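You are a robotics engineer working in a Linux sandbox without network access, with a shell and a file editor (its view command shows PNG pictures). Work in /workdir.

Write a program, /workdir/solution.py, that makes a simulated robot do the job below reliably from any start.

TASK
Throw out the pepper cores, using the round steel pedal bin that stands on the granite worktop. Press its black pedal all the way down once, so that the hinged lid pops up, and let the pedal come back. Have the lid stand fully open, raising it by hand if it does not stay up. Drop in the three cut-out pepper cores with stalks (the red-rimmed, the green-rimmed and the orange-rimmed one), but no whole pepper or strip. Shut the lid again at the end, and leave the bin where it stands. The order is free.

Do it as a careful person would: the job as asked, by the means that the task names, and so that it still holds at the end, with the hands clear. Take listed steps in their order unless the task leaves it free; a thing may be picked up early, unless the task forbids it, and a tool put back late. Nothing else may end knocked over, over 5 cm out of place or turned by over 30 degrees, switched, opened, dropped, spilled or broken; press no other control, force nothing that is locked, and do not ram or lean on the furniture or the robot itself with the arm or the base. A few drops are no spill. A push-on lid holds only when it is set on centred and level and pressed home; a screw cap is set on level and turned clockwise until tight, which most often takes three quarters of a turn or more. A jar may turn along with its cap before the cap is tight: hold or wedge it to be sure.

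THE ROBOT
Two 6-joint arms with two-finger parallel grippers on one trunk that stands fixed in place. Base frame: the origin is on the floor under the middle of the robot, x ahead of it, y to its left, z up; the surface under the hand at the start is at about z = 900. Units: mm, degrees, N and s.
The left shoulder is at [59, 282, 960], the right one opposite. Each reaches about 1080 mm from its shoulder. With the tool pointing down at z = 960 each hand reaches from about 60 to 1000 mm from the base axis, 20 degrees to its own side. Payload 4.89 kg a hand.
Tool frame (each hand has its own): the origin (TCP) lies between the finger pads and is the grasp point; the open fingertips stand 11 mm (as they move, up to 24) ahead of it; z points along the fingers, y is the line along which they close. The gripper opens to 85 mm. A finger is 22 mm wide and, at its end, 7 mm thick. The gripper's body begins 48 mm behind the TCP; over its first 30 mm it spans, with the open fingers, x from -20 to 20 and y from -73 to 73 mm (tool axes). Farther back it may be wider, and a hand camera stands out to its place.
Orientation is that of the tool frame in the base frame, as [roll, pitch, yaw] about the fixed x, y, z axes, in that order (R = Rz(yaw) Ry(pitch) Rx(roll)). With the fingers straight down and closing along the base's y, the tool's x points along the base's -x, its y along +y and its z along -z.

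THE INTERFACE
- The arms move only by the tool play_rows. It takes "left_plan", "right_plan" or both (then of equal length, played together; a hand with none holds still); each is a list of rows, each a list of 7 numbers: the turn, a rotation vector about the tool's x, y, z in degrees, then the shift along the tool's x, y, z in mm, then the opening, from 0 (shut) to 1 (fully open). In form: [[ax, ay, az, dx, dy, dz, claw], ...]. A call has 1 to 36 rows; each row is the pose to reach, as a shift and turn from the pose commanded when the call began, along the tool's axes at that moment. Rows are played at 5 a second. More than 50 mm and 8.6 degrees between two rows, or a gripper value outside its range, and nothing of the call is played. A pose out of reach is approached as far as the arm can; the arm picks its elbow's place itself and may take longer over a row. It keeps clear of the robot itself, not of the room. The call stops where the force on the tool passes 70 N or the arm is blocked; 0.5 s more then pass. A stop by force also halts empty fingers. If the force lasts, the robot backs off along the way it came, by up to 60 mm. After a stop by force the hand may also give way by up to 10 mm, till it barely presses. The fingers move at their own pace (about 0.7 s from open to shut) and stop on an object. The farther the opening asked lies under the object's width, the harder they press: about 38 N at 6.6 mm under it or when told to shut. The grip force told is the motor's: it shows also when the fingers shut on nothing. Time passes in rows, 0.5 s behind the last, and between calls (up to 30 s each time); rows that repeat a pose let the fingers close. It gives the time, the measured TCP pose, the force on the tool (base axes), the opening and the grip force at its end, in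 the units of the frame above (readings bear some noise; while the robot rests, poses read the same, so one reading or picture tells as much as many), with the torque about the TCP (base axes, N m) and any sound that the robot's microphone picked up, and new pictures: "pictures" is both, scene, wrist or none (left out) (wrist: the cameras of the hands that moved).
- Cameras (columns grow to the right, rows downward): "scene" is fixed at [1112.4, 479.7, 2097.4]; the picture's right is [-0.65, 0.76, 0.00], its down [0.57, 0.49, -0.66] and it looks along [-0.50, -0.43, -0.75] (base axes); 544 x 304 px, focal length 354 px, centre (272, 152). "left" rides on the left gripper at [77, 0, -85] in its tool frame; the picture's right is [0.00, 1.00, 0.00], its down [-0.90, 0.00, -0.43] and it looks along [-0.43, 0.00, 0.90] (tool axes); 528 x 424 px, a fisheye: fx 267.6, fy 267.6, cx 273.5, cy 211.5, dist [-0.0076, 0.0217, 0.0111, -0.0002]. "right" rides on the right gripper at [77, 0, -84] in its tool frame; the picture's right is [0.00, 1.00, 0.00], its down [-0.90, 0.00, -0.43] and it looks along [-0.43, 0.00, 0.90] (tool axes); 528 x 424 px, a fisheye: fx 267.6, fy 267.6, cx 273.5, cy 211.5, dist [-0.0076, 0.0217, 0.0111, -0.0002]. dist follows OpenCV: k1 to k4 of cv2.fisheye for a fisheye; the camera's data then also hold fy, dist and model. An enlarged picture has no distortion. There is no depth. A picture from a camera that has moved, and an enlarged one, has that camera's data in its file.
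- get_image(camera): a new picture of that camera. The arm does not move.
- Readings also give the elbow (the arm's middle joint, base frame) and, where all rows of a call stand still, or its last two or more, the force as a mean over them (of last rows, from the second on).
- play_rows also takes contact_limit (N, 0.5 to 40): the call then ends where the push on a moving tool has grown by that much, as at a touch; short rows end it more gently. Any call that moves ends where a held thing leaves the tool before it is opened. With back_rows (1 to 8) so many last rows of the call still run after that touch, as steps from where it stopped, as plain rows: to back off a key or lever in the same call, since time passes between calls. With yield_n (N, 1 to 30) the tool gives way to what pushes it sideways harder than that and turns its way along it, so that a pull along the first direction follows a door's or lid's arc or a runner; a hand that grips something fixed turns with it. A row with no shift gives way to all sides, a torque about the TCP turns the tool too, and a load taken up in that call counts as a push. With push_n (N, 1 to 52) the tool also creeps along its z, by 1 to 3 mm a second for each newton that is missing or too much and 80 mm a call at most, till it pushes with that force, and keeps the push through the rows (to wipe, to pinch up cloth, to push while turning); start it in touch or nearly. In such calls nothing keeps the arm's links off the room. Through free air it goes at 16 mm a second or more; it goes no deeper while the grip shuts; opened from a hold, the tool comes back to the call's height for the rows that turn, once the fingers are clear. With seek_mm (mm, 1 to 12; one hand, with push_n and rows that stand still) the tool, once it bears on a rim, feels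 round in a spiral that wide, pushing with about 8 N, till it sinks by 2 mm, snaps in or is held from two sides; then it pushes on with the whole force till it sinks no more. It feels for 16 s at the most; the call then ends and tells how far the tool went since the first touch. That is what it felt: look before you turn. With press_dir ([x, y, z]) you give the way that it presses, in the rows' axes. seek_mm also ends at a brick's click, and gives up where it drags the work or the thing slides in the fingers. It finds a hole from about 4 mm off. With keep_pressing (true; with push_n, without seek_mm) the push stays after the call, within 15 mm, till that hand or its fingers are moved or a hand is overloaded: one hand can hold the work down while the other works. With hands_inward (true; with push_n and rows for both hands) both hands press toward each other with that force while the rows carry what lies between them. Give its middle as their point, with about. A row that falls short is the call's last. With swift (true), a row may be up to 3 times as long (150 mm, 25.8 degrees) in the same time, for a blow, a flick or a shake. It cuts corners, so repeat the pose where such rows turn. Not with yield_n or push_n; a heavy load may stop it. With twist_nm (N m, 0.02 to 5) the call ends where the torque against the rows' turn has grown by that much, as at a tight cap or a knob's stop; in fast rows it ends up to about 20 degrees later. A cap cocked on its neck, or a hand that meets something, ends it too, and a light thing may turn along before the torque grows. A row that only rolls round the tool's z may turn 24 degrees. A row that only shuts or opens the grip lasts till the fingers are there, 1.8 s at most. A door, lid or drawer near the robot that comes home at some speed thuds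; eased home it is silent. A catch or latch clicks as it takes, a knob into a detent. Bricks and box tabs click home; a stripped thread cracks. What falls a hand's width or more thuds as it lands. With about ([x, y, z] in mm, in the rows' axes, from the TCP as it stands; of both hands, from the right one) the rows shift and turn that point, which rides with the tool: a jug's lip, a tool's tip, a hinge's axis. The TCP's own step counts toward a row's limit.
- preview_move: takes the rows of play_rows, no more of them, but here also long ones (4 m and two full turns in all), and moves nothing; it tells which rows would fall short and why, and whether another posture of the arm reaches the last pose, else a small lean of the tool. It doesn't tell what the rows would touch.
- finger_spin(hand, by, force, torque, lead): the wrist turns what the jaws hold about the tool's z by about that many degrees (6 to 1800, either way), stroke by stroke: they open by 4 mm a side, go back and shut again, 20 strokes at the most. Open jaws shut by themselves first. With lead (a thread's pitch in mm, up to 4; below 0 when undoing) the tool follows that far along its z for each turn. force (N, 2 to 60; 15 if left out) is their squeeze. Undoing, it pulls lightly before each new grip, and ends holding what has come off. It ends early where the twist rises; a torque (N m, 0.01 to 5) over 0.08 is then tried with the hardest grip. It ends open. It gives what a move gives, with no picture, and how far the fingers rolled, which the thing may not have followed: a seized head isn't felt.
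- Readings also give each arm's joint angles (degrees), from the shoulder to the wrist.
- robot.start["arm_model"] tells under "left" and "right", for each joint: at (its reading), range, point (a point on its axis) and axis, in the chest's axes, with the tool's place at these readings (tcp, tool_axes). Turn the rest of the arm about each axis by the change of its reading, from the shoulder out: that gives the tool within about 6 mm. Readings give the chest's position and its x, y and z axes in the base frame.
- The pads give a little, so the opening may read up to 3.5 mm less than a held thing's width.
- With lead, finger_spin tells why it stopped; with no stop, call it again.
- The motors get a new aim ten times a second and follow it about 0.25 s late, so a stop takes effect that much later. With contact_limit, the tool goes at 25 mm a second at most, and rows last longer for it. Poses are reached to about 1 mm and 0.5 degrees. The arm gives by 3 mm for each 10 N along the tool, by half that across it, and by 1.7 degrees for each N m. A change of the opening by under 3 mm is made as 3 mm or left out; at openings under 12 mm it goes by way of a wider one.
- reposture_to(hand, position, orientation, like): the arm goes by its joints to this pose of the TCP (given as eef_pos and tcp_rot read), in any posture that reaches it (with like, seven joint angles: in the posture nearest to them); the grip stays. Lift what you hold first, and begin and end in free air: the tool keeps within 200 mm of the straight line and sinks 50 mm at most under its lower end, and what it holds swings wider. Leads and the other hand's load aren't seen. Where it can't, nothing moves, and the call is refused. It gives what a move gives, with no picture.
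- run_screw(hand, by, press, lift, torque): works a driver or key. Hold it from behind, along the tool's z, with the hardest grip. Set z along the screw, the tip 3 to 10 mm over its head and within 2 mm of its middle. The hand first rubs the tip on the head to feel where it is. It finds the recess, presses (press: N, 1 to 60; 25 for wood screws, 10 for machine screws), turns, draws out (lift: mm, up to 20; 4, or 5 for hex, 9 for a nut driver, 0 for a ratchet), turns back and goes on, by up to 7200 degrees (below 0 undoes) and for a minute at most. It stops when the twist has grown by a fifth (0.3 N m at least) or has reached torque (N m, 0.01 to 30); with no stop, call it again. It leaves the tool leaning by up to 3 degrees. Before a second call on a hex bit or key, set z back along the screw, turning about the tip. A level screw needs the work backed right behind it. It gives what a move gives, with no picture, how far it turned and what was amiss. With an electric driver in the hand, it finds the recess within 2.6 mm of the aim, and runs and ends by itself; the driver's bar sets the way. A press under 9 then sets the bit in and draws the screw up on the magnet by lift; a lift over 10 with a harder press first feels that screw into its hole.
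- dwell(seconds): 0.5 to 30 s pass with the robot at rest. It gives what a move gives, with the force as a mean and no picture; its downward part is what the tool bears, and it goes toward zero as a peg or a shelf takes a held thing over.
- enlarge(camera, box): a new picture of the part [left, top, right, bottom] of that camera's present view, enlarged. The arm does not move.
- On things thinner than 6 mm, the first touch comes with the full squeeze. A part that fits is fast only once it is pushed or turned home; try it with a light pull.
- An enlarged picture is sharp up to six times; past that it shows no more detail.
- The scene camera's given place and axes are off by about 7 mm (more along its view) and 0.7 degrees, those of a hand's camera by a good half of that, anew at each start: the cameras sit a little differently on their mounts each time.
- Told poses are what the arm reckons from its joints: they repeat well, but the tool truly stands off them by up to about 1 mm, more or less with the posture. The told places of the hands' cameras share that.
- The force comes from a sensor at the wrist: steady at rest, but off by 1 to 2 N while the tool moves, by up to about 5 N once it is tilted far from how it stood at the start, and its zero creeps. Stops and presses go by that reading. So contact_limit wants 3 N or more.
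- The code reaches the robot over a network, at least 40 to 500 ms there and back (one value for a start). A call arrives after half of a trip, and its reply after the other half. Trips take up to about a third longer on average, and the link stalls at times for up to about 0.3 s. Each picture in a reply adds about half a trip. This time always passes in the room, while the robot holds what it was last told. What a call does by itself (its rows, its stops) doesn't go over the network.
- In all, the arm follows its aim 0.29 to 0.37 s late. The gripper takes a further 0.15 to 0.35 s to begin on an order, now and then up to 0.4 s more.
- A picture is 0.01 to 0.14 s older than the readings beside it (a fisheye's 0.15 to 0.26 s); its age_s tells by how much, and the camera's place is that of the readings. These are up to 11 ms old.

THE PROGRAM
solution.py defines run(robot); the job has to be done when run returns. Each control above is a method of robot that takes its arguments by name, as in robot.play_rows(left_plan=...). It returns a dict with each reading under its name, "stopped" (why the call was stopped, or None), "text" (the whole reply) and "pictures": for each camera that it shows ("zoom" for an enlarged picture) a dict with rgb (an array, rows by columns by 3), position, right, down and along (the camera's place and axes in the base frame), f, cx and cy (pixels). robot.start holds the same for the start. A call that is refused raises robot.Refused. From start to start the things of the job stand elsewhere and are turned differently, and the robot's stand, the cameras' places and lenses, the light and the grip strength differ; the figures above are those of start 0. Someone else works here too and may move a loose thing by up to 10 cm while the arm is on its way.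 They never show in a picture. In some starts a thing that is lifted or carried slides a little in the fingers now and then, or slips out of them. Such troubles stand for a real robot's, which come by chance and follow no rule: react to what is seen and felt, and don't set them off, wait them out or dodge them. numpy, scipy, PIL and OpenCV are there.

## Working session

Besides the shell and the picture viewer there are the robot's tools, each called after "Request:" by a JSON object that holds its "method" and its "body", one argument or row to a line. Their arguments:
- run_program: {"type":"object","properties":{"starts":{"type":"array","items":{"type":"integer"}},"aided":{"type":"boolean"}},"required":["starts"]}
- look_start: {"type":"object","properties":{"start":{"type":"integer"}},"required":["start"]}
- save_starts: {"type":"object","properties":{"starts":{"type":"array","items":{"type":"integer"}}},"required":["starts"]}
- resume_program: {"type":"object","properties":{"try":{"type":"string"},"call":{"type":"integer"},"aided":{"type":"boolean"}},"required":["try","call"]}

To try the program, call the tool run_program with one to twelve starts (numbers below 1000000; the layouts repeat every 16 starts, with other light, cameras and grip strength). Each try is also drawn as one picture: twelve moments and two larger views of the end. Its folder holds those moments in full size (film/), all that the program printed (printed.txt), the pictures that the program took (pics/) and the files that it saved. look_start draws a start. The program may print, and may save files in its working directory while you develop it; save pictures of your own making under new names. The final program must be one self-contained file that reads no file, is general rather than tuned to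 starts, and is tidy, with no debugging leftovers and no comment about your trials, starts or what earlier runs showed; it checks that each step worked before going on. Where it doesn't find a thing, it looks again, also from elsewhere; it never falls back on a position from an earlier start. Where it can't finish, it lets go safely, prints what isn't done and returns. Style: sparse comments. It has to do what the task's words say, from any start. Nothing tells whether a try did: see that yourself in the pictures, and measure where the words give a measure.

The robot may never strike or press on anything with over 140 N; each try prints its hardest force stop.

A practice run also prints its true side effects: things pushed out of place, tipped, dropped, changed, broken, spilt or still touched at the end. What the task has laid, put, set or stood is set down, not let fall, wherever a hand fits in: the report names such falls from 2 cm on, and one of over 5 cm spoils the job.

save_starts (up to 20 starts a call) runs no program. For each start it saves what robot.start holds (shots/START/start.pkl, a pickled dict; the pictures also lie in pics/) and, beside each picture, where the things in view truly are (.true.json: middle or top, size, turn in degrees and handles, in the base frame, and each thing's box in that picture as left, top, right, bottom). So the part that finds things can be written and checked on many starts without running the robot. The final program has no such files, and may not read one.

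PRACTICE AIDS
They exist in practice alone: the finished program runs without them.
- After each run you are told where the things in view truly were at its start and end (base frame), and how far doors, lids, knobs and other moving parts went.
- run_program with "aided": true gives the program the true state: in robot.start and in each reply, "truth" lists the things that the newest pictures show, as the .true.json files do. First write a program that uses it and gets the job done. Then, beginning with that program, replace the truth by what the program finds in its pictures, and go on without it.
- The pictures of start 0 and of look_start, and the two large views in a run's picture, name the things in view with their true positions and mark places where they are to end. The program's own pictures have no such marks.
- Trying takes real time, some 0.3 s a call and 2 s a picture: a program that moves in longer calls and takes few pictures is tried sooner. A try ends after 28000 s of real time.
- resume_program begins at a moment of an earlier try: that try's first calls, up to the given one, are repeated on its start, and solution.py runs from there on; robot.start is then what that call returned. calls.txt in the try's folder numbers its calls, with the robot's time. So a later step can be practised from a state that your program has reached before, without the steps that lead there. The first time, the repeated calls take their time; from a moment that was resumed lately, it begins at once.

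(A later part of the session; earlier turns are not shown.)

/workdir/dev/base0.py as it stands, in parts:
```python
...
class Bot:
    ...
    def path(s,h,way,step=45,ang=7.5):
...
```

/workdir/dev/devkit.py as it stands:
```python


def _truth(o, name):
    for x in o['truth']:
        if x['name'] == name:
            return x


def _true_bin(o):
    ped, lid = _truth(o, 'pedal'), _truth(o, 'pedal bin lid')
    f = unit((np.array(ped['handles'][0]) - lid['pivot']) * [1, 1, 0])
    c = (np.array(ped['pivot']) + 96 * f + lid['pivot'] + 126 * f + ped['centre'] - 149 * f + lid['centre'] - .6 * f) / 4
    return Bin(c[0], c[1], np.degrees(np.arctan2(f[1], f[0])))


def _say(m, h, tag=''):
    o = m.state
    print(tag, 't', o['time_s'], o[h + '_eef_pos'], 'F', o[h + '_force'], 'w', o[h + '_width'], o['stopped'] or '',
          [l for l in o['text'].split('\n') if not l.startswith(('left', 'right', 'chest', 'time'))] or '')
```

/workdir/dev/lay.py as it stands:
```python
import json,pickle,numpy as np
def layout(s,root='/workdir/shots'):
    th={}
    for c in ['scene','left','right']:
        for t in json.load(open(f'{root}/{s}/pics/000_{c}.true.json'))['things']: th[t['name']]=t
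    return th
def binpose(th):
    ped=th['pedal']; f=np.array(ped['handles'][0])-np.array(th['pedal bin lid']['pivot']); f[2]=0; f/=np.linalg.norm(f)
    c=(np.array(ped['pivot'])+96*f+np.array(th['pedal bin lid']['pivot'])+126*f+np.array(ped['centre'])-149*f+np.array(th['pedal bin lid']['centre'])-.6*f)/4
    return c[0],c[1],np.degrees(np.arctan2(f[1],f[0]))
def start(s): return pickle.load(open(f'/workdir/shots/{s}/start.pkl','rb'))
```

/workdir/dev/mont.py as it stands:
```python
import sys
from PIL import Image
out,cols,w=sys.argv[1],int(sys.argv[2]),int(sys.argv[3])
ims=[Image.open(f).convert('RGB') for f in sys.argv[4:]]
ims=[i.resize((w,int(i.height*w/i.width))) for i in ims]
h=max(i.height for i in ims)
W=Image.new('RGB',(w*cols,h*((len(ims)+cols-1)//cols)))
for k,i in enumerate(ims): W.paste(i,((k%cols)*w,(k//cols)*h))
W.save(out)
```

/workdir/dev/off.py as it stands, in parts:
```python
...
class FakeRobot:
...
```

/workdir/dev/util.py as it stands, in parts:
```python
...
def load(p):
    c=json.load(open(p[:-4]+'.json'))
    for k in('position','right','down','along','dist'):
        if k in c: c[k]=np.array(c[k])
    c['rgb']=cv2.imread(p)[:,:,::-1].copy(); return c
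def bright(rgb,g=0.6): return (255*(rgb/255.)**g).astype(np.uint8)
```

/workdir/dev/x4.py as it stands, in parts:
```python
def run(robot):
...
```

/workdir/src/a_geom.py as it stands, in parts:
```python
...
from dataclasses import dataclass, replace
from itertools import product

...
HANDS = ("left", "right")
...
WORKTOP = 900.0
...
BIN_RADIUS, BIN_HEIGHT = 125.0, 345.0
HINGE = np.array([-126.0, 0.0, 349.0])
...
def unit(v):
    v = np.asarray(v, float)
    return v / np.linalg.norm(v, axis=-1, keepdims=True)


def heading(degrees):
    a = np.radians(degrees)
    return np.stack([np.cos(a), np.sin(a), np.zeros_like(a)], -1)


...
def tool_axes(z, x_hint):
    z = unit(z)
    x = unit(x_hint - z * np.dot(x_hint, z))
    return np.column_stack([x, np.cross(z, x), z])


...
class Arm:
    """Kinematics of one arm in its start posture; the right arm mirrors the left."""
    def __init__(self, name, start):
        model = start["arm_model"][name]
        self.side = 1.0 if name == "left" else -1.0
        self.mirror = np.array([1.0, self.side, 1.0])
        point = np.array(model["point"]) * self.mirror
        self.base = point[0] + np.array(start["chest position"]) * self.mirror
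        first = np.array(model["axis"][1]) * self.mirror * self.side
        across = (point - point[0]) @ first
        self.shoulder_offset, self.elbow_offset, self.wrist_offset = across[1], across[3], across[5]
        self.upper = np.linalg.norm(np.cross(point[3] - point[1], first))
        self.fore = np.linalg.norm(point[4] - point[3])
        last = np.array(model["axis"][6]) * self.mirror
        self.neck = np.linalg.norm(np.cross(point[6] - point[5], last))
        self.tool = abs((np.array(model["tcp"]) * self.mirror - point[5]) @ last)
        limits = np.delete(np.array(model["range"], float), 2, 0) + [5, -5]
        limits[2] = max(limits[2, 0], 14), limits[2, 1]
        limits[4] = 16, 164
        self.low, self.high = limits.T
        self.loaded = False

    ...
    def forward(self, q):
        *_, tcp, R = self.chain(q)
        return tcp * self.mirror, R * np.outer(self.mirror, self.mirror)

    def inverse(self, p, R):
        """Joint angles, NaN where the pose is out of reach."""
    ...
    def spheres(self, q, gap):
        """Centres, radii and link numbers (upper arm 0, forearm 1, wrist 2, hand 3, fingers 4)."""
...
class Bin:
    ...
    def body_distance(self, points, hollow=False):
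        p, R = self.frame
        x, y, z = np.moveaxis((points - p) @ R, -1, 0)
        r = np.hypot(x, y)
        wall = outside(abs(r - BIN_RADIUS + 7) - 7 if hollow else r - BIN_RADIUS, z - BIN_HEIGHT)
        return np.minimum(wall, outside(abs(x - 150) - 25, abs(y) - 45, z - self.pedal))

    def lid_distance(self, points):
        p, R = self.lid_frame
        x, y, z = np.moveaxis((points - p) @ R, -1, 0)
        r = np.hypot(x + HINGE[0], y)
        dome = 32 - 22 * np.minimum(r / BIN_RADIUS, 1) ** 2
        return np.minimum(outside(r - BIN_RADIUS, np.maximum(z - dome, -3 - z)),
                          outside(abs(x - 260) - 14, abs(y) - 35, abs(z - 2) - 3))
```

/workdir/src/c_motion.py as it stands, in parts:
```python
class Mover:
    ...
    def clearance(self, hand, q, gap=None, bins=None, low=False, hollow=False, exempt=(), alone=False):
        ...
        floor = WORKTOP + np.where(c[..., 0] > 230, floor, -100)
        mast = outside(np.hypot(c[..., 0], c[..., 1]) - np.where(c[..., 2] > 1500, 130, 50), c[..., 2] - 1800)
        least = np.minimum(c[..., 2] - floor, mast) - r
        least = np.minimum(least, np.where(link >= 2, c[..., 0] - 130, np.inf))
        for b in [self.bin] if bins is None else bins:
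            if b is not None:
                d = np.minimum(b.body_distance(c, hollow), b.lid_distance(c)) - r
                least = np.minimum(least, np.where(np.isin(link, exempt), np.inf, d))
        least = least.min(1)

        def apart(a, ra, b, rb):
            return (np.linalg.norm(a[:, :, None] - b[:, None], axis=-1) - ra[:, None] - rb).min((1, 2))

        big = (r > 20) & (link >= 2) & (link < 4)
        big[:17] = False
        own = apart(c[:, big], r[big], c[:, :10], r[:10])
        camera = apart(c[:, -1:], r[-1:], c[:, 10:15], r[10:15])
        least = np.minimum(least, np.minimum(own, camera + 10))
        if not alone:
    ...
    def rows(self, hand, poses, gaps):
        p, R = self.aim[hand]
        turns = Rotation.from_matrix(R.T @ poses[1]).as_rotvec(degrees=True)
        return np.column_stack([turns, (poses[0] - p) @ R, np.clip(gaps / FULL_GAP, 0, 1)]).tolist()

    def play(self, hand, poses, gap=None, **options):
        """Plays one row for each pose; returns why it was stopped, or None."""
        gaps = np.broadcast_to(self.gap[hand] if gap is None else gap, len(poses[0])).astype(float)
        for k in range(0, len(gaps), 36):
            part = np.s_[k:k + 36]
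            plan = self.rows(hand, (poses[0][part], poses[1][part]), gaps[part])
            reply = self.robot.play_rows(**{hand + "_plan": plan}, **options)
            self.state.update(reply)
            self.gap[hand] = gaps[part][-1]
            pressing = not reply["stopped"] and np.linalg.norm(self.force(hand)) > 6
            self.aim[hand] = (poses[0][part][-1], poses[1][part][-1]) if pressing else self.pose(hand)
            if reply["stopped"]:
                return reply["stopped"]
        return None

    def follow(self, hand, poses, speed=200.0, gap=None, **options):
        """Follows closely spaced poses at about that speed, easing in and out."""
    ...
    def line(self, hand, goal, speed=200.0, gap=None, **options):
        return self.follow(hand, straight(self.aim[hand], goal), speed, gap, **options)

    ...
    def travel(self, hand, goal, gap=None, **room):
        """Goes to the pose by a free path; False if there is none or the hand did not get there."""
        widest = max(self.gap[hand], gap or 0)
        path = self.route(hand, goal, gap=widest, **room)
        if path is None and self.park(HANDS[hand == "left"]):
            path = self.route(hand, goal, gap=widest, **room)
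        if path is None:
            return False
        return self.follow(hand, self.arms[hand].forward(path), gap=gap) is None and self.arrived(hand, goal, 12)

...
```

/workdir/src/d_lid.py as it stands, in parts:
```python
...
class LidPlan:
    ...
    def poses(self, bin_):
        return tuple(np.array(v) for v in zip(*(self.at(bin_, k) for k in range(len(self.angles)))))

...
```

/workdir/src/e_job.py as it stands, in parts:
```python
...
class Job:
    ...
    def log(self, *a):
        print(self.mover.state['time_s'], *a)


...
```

View /tmp/m.png

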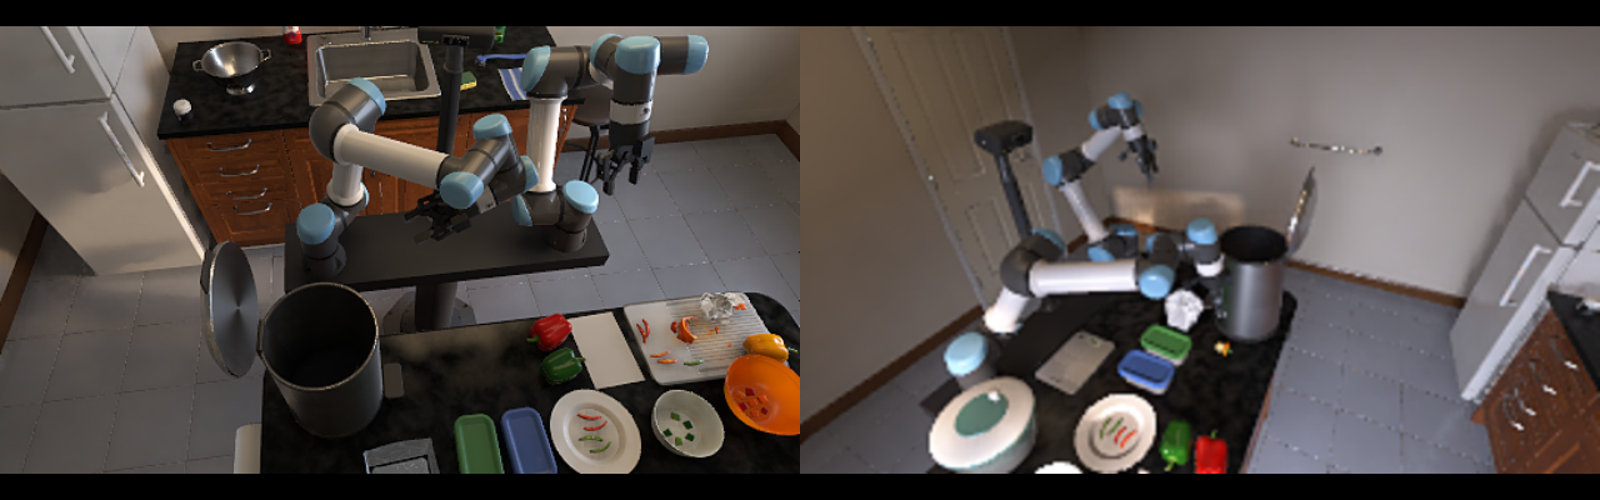

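```bash
cd /workdir && python3 - <<'E'
p='src/c_motion.py'; s=open(p).read()
s=s.replace("""        least = least.min(1)

""","""        # Swung far outward, the shoulder's housing would reach the worktop's edge.
        least = np.minimum(least.min(1), 3.5 * (q[ok, 0] + 36))

""")
s=s.replace("""    def play(self""","""    def reaches(self, hand, poses):
        picked = np.unique(np.linspace(0, len(poses[0]) - 1, 30).astype(int))
        plan = self.rows(hand, (poses[0][picked], poses[1][picked]), np.full(len(picked), self.gap[hand]))
        return hand + " hand would fall short" not in self.robot.preview_move(**{hand + "_plan": plan})

    def play(self""")
s=s.replace("""        if path is None:
            return False
        return self.follow(hand, self.arms[hand].forward(path), gap=gap) is None""","""        if path is None or not self.reaches(hand, self.arms[hand].forward(path)):
            return False
        return self.follow(hand, self.arms[hand].forward(path), gap=gap) is None""")
open(p,'w').write(s)
p='dev/off.py'; s=open(p).read()
s+="    def preview_move(s,**k): return {}\n"
open(p,'w').write(s)
E
cat > /tmp/a.py <<'E'
exec(open('/workdir/dev/off.py').read())
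exec(open('/workdir/dev/devkit.py').read()); exec(open('/workdir/dev/x4.py').read())
import os; os.chdir('/tmp')
Job.log=lambda self,*a: print('    ',*a) if a[0] in ('no peek',) else None
for s in [int(a) for a in sys.argv[1:]] or range(16):
    r=FakeRobot(s); t=time.time()
    try: run(r); print(s,'ok',r.o['time_s'],r.calls,round(time.time()-t,1))
    except Exception as e:
        import traceback; print(s,repr(e),traceback.format_exc().split('\n')[-5:-2])
E
python3 /tmp/a.py
python3 - <<'E'
import json,glob,os,pickle
D=[]
for d in sorted(glob.glob('/workdir/runs/009_*')+glob.glob('/workdir/runs/014_*')+glob.glob('/workdir/runs/017_*')):
    rec=json.load(open(d+'/rec.json')); pics=sorted(glob.glob(d+'/pics/*.png'))[3:]
    assert len(rec)==len(pics),d
    for r,p in zip(rec,pics): r['png']=p; r['start']=int(d.split('start')[1]); r['run']=os.path.basename(d)
    D+=rec
pickle.dump(D,open('/workdir/dev/data.pkl','wb')); print(len(D))
E
python3 dev/mont.py /tmp/m.png 4 480 $(python3 -c "
import pickle
D=pickle.load(open('/workdir/dev/data.pkl','rb'))
print(*[r['png'] for r in D if r['tag']=='survey' and r['cam']!='scene' and r['start'] in (16,20,22,27,30,25)])")
```

```text
0 ok 220.4 81 5.2
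1 ok 209.2 79 3.2
2 ok 227.4 83 4.4
3 ok 237.0 84 5.2
4 ok 232.8 83 6.2
5 ok 226.4 83 3.6
6 ok 210.2 79 4.5
7 ok 204.8 78 4.0
8 ok 218.2 80 4.2
9 ok 206.8 78 6.0
10 ok 226.6 81 7.7
11 ok 231.6 81 9.2
12 ok 201.4 78 3.9
13 ok 216.6 81 4.0
14 ok 230.0 83 4.4
15 ok 202.2 79 4.2
558
```

View /tmp/m.png

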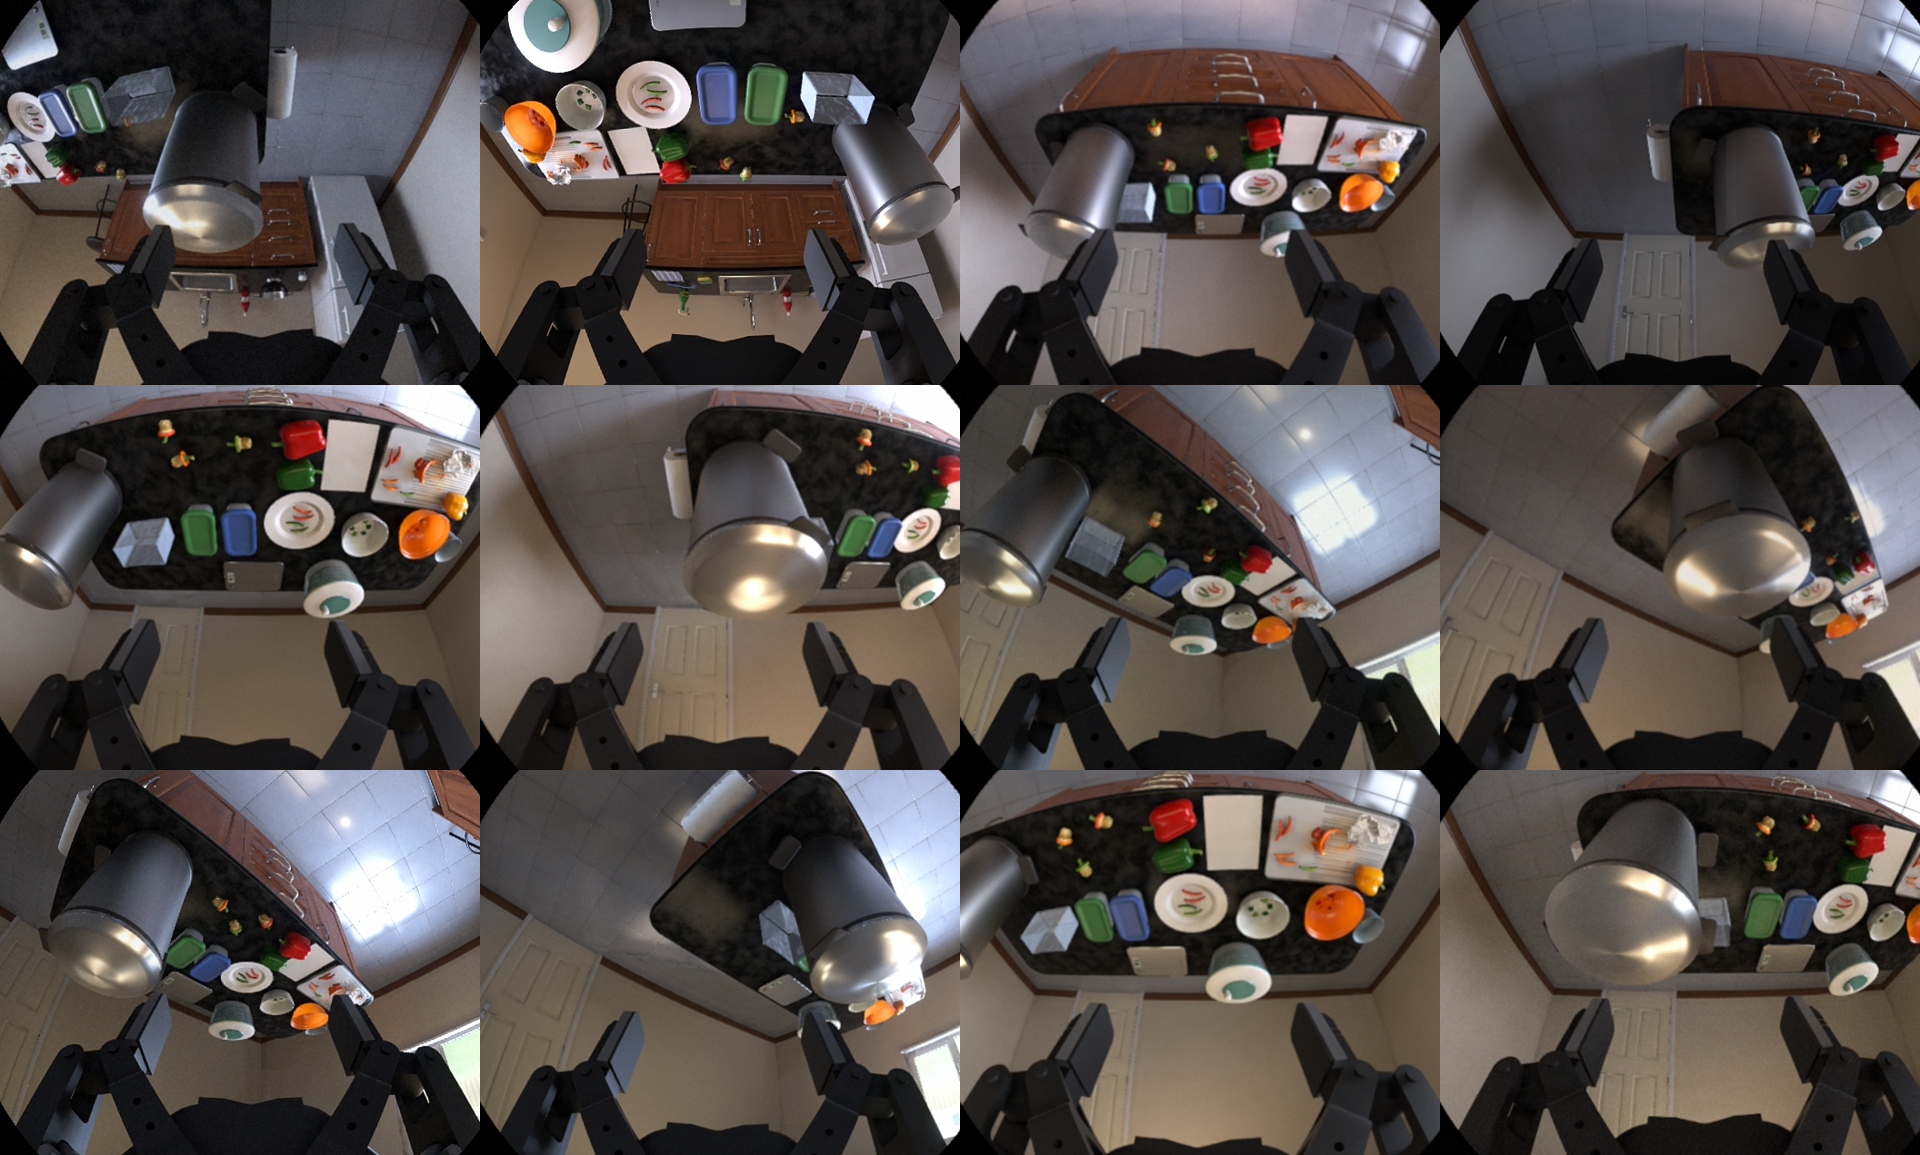

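```bash
cd /workdir && python3 dev/mont.py /tmp/m.png 4 480 $(python3 -c "
import pickle
D=pickle.load(open('/workdir/dev/data.pkl','rb'))
for s in (20,24):
  print(*[r['png'] for r in D if r['tag'] in ('bin','pedal','open','binopen','shut') and r['cam']!='scene' and r['start']==s][:10], [r['png'] for r in D if r['tag']=='peek' and r['start']==s][0],[r['png'] for r in D if r['tag'].startswith('drop') and r['start']==s][0])" | head -1)
```

```text
(no output)
```

View /tmp/m.png

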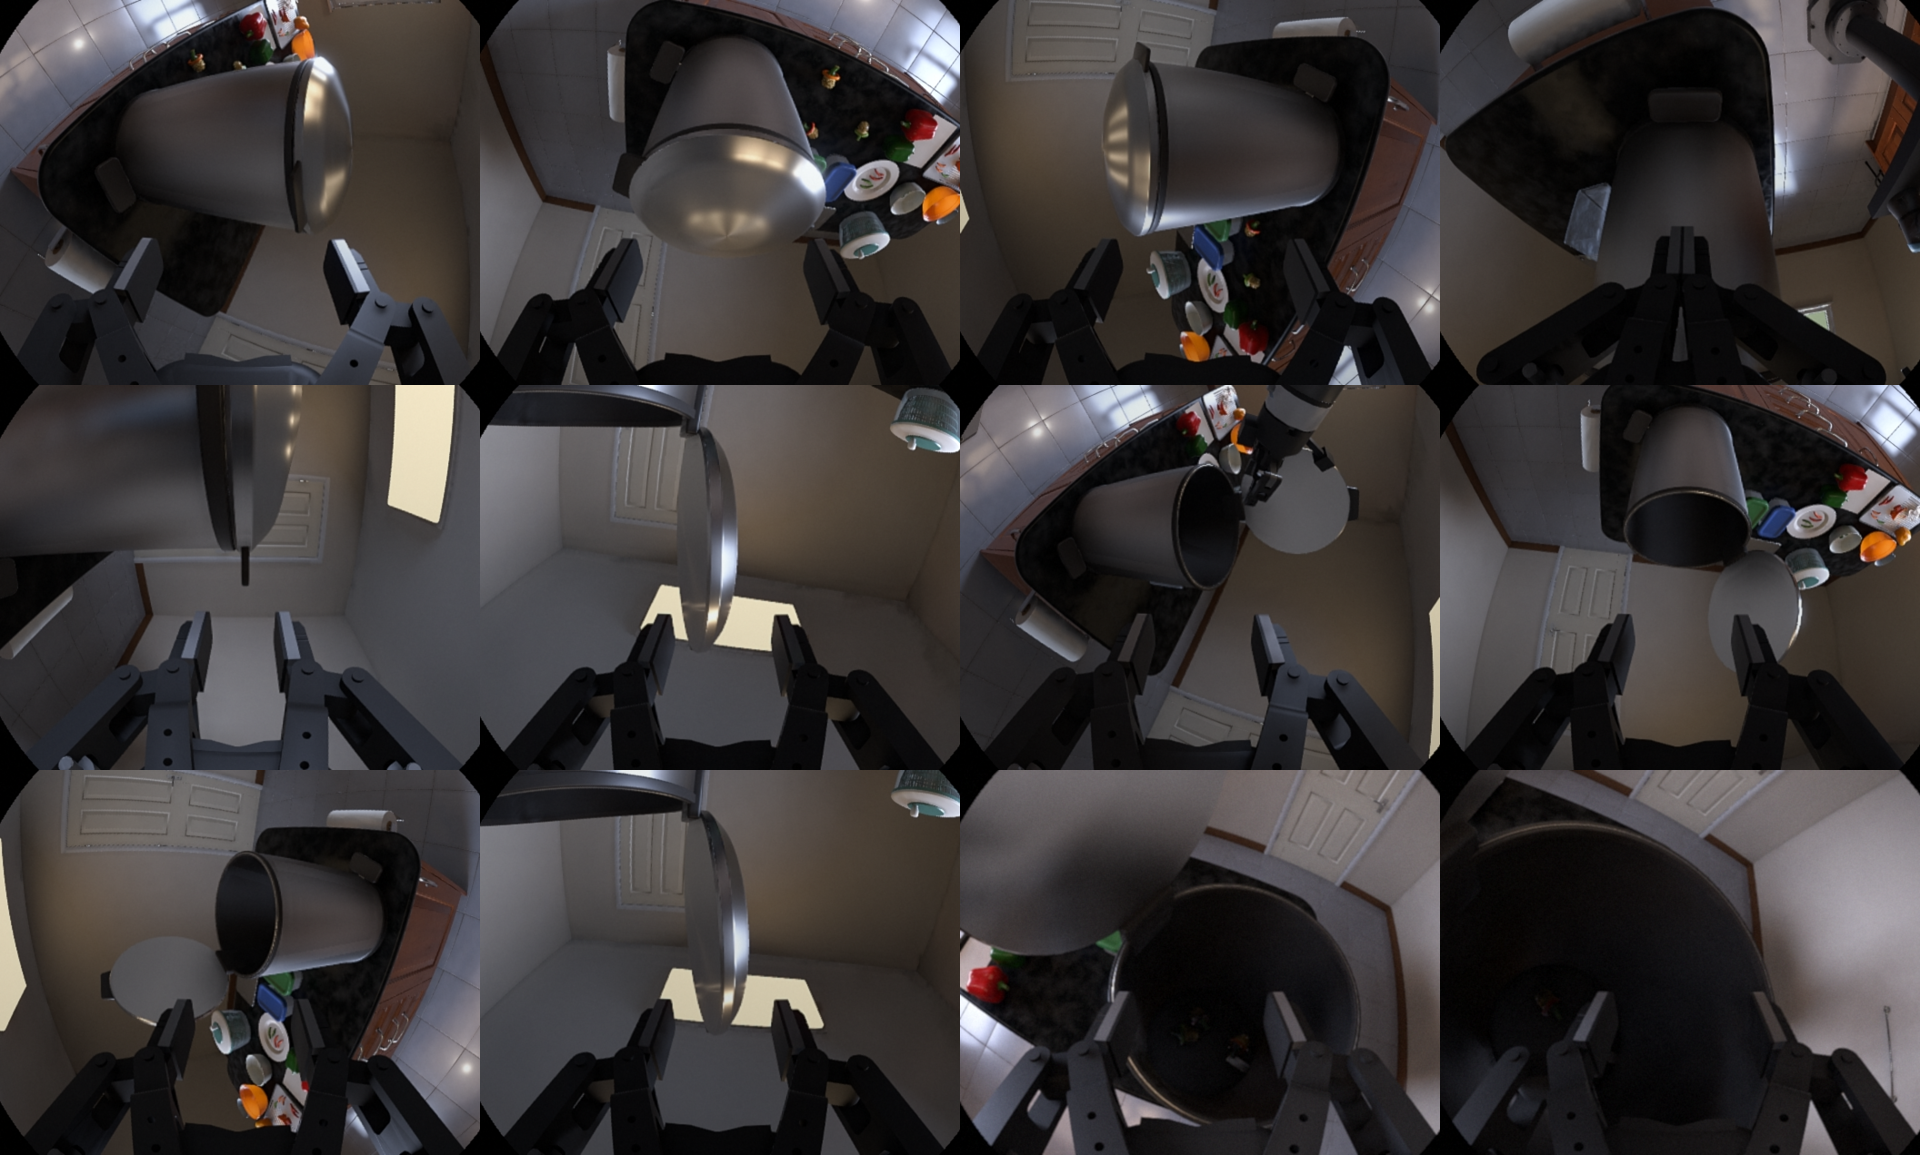

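```bash
cd /workdir && cat > src/b_vision.py <<'E'


class View:
    """A picture with its camera. mount is the camera's mounting error (shift, turn), shared by its views."""

    def __init__(self, picture, camera, mount, spheres):
        self.camera, self.mount = camera, mount
        self.rgb = np.asarray(picture["rgb"], np.float32)
        self.told_position = np.array(picture["position"], float)
        self.told_axes = np.array([picture[k] for k in ("right", "down", "along")], float)
        self.focal = np.array([picture["f"], picture.get("fy", picture["f"])], float)
        self.centre = np.array([picture["cx"], picture["cy"]], float)
        self.size = np.array(self.rgb.shape[1::-1])
        self.fisheye = picture.get("dist") is not None and np.any(picture["dist"])
        angles = np.linspace(0, np.pi if self.fisheye else 1.5, 800)
        self.lens = angles, (angles * np.polyval([*picture["dist"][::-1], 1], np.minimum(angles, 1.4) ** 2)
                             if self.fisheye else np.tan(angles))
        self.spheres = spheres

    @property
    def position(self):
        return self.told_position + self.mount[:3] @ self.told_axes

    @property
    def axes(self):
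        return Rotation.from_rotvec(self.mount[3:], degrees=True).as_matrix() @ self.told_axes

    def project(self, points):
        v = (points - self.position) @ self.axes.T
        off = np.hypot(v[..., 0], v[..., 1]) + 1e-9
        radius = np.interp(np.arctan2(off, v[..., 2]), *self.lens)
        return self.centre + self.focal * v[..., :2] * (radius / off)[..., None]

    def rays(self, pixels):
        v = (pixels - self.centre) / self.focal
        radius = np.linalg.norm(v, axis=-1, keepdims=True) + 1e-9
        angle = np.interp(radius, *self.lens[::-1])
        return np.concatenate([v * np.sin(angle) / radius, np.cos(angle)], -1) @ self.axes

    def on_level(self, pixels, height):
        """Where the pixels' rays meet the plane at that height above the worktop."""
        rays = self.rays(np.asarray(pixels, float))
        return self.position + rays * (WORKTOP + height - self.position[2]) / np.minimum(rays[..., 2:], -1e-3)

    @cached_property
    def usable(self):
        """Pixels inside the lens's circle that don't show the robot."""
        pixels = np.stack(np.meshgrid(*(np.arange(n // 4) * 4 + 1.5 for n in self.size)), -1)
        toward = self.spheres[:, :3] - self.position
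        distance, radius = np.linalg.norm(toward, axis=1), self.spheres[:, 3] + 2
        away = distance > radius + 22
        hidden = self.rays(pixels) @ unit(toward[away]).T > np.sqrt(1 - (radius / distance)[away] ** 2)
        usable = ~hidden.any(-1) & (np.linalg.norm((pixels - self.centre) / self.focal, axis=-1) < 1.1)
        usable = cv2.resize(usable.astype(np.uint8), tuple(self.size), interpolation=cv2.INTER_NEAREST)
        return ndimage.binary_erosion(usable, iterations=2)

    def lookup(self, image, pixels):
        x, y = np.moveaxis(np.clip(np.rint(pixels), 0, self.size - 1).astype(int), -1, 0)
        return image[y, x]

    def shows(self, pixels):
        return self.lookup(self.usable, pixels)

    @cached_property
    def edges(self):
        """For each of twelve directions, how clearly an edge across it passes near each pixel (0 to 1)."""
        tone = cv2.GaussianBlur(np.log(self.rgb + 25), (0, 0), 1.1)
        gx, gy = (cv2.Sobel(tone, -1, *d) / 8 for d in ((1, 0), (0, 1)))
        strongest = np.argmax(gx * gx + gy * gy, -1)[..., None]
        gx, gy = (np.take_along_axis(g, strongest, -1)[..., 0] for g in (gx, gy))
        size, angle = np.hypot(gx, gy), np.arctan2(gy, gx)
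        strength = np.clip((size - 0.008) / 0.04, 0, 1) * self.usable
        maps = [strength * np.cos(angle - a) ** 8 for a in np.arange(12, dtype=np.float32) * np.pi / 12]
        return np.stack([cv2.GaussianBlur(cv2.dilate(m.astype(np.float32), np.ones((3, 3))), (0, 0), 1.2) for m in maps], -1)

    def normals(self, points, tangents):
        pixels = self.project(points)
        along = unit(self.project(points + tangents) - pixels + 1e-12)
        return pixels, along[..., ::-1] * [1, -1]

    def edge_support(self, points, tangents):
        """Edge clarity at each of the points, and whether it is in sight."""
        pixels, normals = self.normals(points, tangents)
        direction = np.rint(np.arctan2(normals[..., 1], normals[..., 0]) * 12 / np.pi).astype(int) % 12
        x, y = np.moveaxis(np.clip(np.rint(pixels), 0, self.size - 1).astype(int), -1, 0)
        return self.edges[y, x, direction], self.usable[y, x]

    def nearest_edges(self, pixels, normals, reach, polarity):
        """Offset along each normal to the clearest edge within reach, and its clarity."""
        steps = np.arange(-reach - 1, reach + 1.1, 0.5)
        across = normals[:, ::-1] * [1, -1]
        grid = (pixels[:, None, None] + normals[:, None, None] * steps[:, None, None]
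                + across[:, None, None] * np.arange(-2, 3)[:, None]).astype(np.float32).reshape(len(pixels), -1, 2)
        profile = cv2.remap(self.rgb, grid, None, cv2.INTER_LINEAR, borderMode=cv2.BORDER_REPLICATE)
        profile = profile.reshape(len(pixels), len(steps), 5, 3).mean(2)
        slope = ndimage.gaussian_filter1d(profile, 1.6, axis=1, order=1, mode="nearest") * 2
        size = np.sqrt(np.mean(slope ** 2, -1))
        peak = (size[:, 1:-1] > size[:, :-2]) & (size[:, 1:-1] >= size[:, 2:])
        peak &= slope[:, 1:-1].sum(-1) * polarity[:, None] >= 0
        clarity = np.clip((size / (profile.mean(-1) + 25) - 0.012) / 0.06, 0, 1)[:, 1:-1] * peak
        best = np.argmax(clarity * np.exp(-0.5 * (steps[1:-1] / (0.6 * reach)) ** 2), 1)
        row = np.arange(len(pixels))
        before, top, after = (size[row, best + k] for k in range(3))
        fine = 0.25 * (before - after) / np.minimum(before - 2 * top + after, -1e-6)
        return steps[best + 1] + np.clip(fine, -0.25, 0.25), clarity[row, best]


def revolved(profile):
    return np.vstack([heading(np.arange(0.0, 360, 4)) * r + z * Z for r, z in profile])


def slab(x, y, z, corner):
    arc = heading(np.arange(0.0, 360, 15)) * corner
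    return np.vstack([arc + c for c in product((x[0] + corner, x[1] - corner), (corner - y, y - corner), z)])


WALL_SHAPE = revolved([(122, 18), (122, 335)])
BAND = 124.5, 335.0, 345.0
LID_SHAPE = revolved([(125, -2), (125, 8), (110, 15), (90, 22), (65, 27), (35, 31), (0, 32)]) - HINGE[0] * X
TAB_SHAPE = slab((246, 274), 35, (-1, 5), 2)
PEDAL_SHAPE = slab((126, 174), 45, (34, 44), 10)


def outline(solid, eye, spacing):
    """Points and tangents along the silhouette of a convex solid; the normals made from them point outward."""
    v = (solid - eye) @ tool_axes(solid.mean(0) - eye, np.array([0.3, 0.5, 0.8]))
    flat = v[:, :2] / np.maximum(v[:, 2:], 1)
    loop = solid[cv2.convexHull((flat * 1000).astype(np.float32), returnPoints=False)[:, 0]]
    sides = np.roll(loop, -1, 0) - loop
    ends = np.r_[0, np.cumsum(np.linalg.norm(sides, axis=1))]
    at = np.arange(spacing / 2, ends[-1], spacing)
    k = np.searchsorted(ends, at) - 1
    return loop[k] + unit(sides[k]) * (at - ends[k])[:, None], unit(sides[k])


def bin_contours(bin_, eye, parts):
    """Rows of point, tangent, polarity (1 where the normal should point to the brighter side) and part number."""
    base, R = bin_.frame
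    hinge, Q = bin_.lid_frame
    facing = np.degrees(np.arctan2(*(eye - base)[1::-1]))
    half = np.degrees(np.arccos(min(BIN_RADIUS / np.linalg.norm((eye - base)[:2]), 1)))
    front = facing + np.linspace(-0.85, 0.85, 15) * half

    def ring(radius, height, angles):
        return base + heading(angles) * radius + height * Z, heading(angles + 90)

    found = []
    if "body" in parts:
        points, tangents = outline(base + WALL_SHAPE, eye, 20)
        upright = abs(tangents[:, 2]) > 0.9
        found += [(points[upright], tangents[upright], 0, 0), (*ring(*BAND[:2], front), 1, 1)]
        found.append((*outline(hinge + LID_SHAPE @ Q.T, eye, 18), 0, 2))
        if bin_.lid > 30:
            found.append((*ring(BAND[0], BAND[2], facing + np.linspace(half, 360 - half, 20)), 0, 3))
    if "handles" in parts:
        found.append((*outline(hinge + TAB_SHAPE @ Q.T, eye, 8), 1, 4))
        found.append((*outline(base + PEDAL_SHAPE @ R.T, eye, 10), 0, 5))
    rows = np.vstack([np.column_stack([p, t, np.tile(labels, (len(p), 1))]) for p, t, *labels in found])
    return rows[~hidden_by_bin(bin_, rows[:, :3], eye)]


def hidden_by_bin(bin_, points, eye):
    along = points[..., None, :] + unit(eye - points)[..., None, :] * np.r_[2, 6, 12:420:12][:, None]
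    return (np.minimum(bin_.body_distance(along) + 3, bin_.lid_distance(along) + 1.5) < 0).any(-1)
E
sed -i 's/^from itertools import product/from functools import cached_property\nfrom itertools import product/' src/a_geom.py
cat > dev/vis.py <<'E'
exec(open('/workdir/dev/off.py').read())
exec(open('/workdir/dev/devkit.py').read())
import pickle,copy
D=pickle.load(open('/workdir/dev/data.pkl','rb'))
RUNS=sorted({r['run'] for r in D})
ARMS={h:Arm(h,start(0)) for h in HANDS}
def recs(run,*tags): return [r for r in D if r['run']==run and (not tags or r['tag'].split()[0] in tags)]
def mk(r,mounts):
    sph=[np.array([[0,0,0,1.]])]
    for h in HANDS:
        prev=[x for x in D if x['run']==r['run'] and x['cam']==h and (x is r or (x['tag']=='survey'==r['tag']))]
        if not prev: continue
        x=prev[0]; q=ARMS[h].inverse(np.array(x['pose'][0]),np.array(x['pose'][1]))
        if np.isnan(q).any(): continue
        c,rr,_=ARMS[h].spheres(q,x['gap']); sph.append(np.column_stack([c[0],rr]))
    v=View(load(r['png']),r['cam'],mounts[r['cam']],np.vstack(sph)); v.rec=r; return v
def newmounts(): return {c:np.zeros(6) for c in ('left','right','scene')}
def tbin(r):
    th=r['things']; lid=th['pedal bin lid']; ped=th['pedal']
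    b=th.get('pedal bin')
    opened=lid['centre'][2]>1300
    f=unit((np.array(ped['handles'][0])-lid['pivot'])*[1,1,0])
    c=(np.array(ped['pivot'])+96*f+lid['pivot']+126*f+ped['centre']-149*f)/3
    return Bin(c[0],c[1],np.degrees(np.arctan2(f[1],f[0])),94.*opened)
def draw(v,b,scale=2,parts=('body','handles')):
    im=cv2.resize(bright(v.rgb,0.7)[:,:,::-1].copy(),None,fx=scale,fy=scale,interpolation=cv2.INTER_CUBIC)
    m=cv2.resize(v.usable.astype(np.uint8),im.shape[1::-1],interpolation=cv2.INTER_NEAREST)==0
    im[m]=im[m]*0.7+np.array([60,0,0])
    if b is not None:
      rows=bin_contours(b,v.position,parts); px,n=v.normals(rows[:,:3],rows[:,3:6])
      for p,nn,k in zip(px,n,rows[:,7]):
        p=(p+.5)*scale-.5; col=[(0,255,0),(0,255,255),(255,255,0),(255,0,255),(0,0,255),(0,128,255)][int(k)]
        cv2.circle(im,tuple(np.rint(p*8).astype(int)),10,col,-1,cv2.LINE_AA,3)
        cv2.line(im,tuple(np.rint(p).astype(int)),tuple(np.rint(p+nn*6).astype(int)),col,1)
    return im
def sheet(ims,cols,out='/tmp/m.png'):
    H=max(i.shape[0] for i in ims); W=max(i.shape[1] for i in ims)
    S=np.zeros((H*((len(ims)+cols-1)//cols),W*cols,3),np.uint8)
    for k,i in enumerate(ims): S[k//cols*H:k//cols*H+i.shape[0],k%cols*W:k%cols*W+i.shape[1]]=i
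    cv2.imwrite(out,S)
E
cat > /tmp/b.py <<'E'
exec(open('/workdir/dev/vis.py').read())
M=newmounts(); R=recs('014_start20','bin','open','binopen')
sheet([draw(mk(R[k],M),tbin(R[k]),1.6) for k in (1,2,3,8)],2)
print(R[0]['things']['pedal'],R[0]['things']['pedal bin lid'],R[0]['things']['pedal bin'])
E
python3 /tmp/b.py
```

```text
{'name': 'pedal', 'centre': [783.0, -229.0, 939.0], 'handles': [[782.0, -232.0, 944.0]], 'moves': 'turns', 'axis': [0.96, -0.27, 0.0], 'pivot': [849.0, 7.0, 936.0], 'now': -0.0, 'shut_open': [0.0, 6.0]} {'name': 'pedal bin lid', 'centre': [823.0, -86.0, 1263.0], 'handles': [[786.0, -217.0, 1251.0]], 'moves': 'turns', 'axis': [-0.96, 0.27, 0.0], 'pivot': [857.0, 35.0, 1249.0], 'now': -0.0, 'shut_open': [0.0, 94.0]} {'name': 'pedal bin', 'centre': [823.0, -85.0, 1072.0], 'size': [250.0, 250.0, 345.0], 'yaw': -16.0, 'tilt': 0, 'foot_top_z': [900.0, 1245.0]}
```

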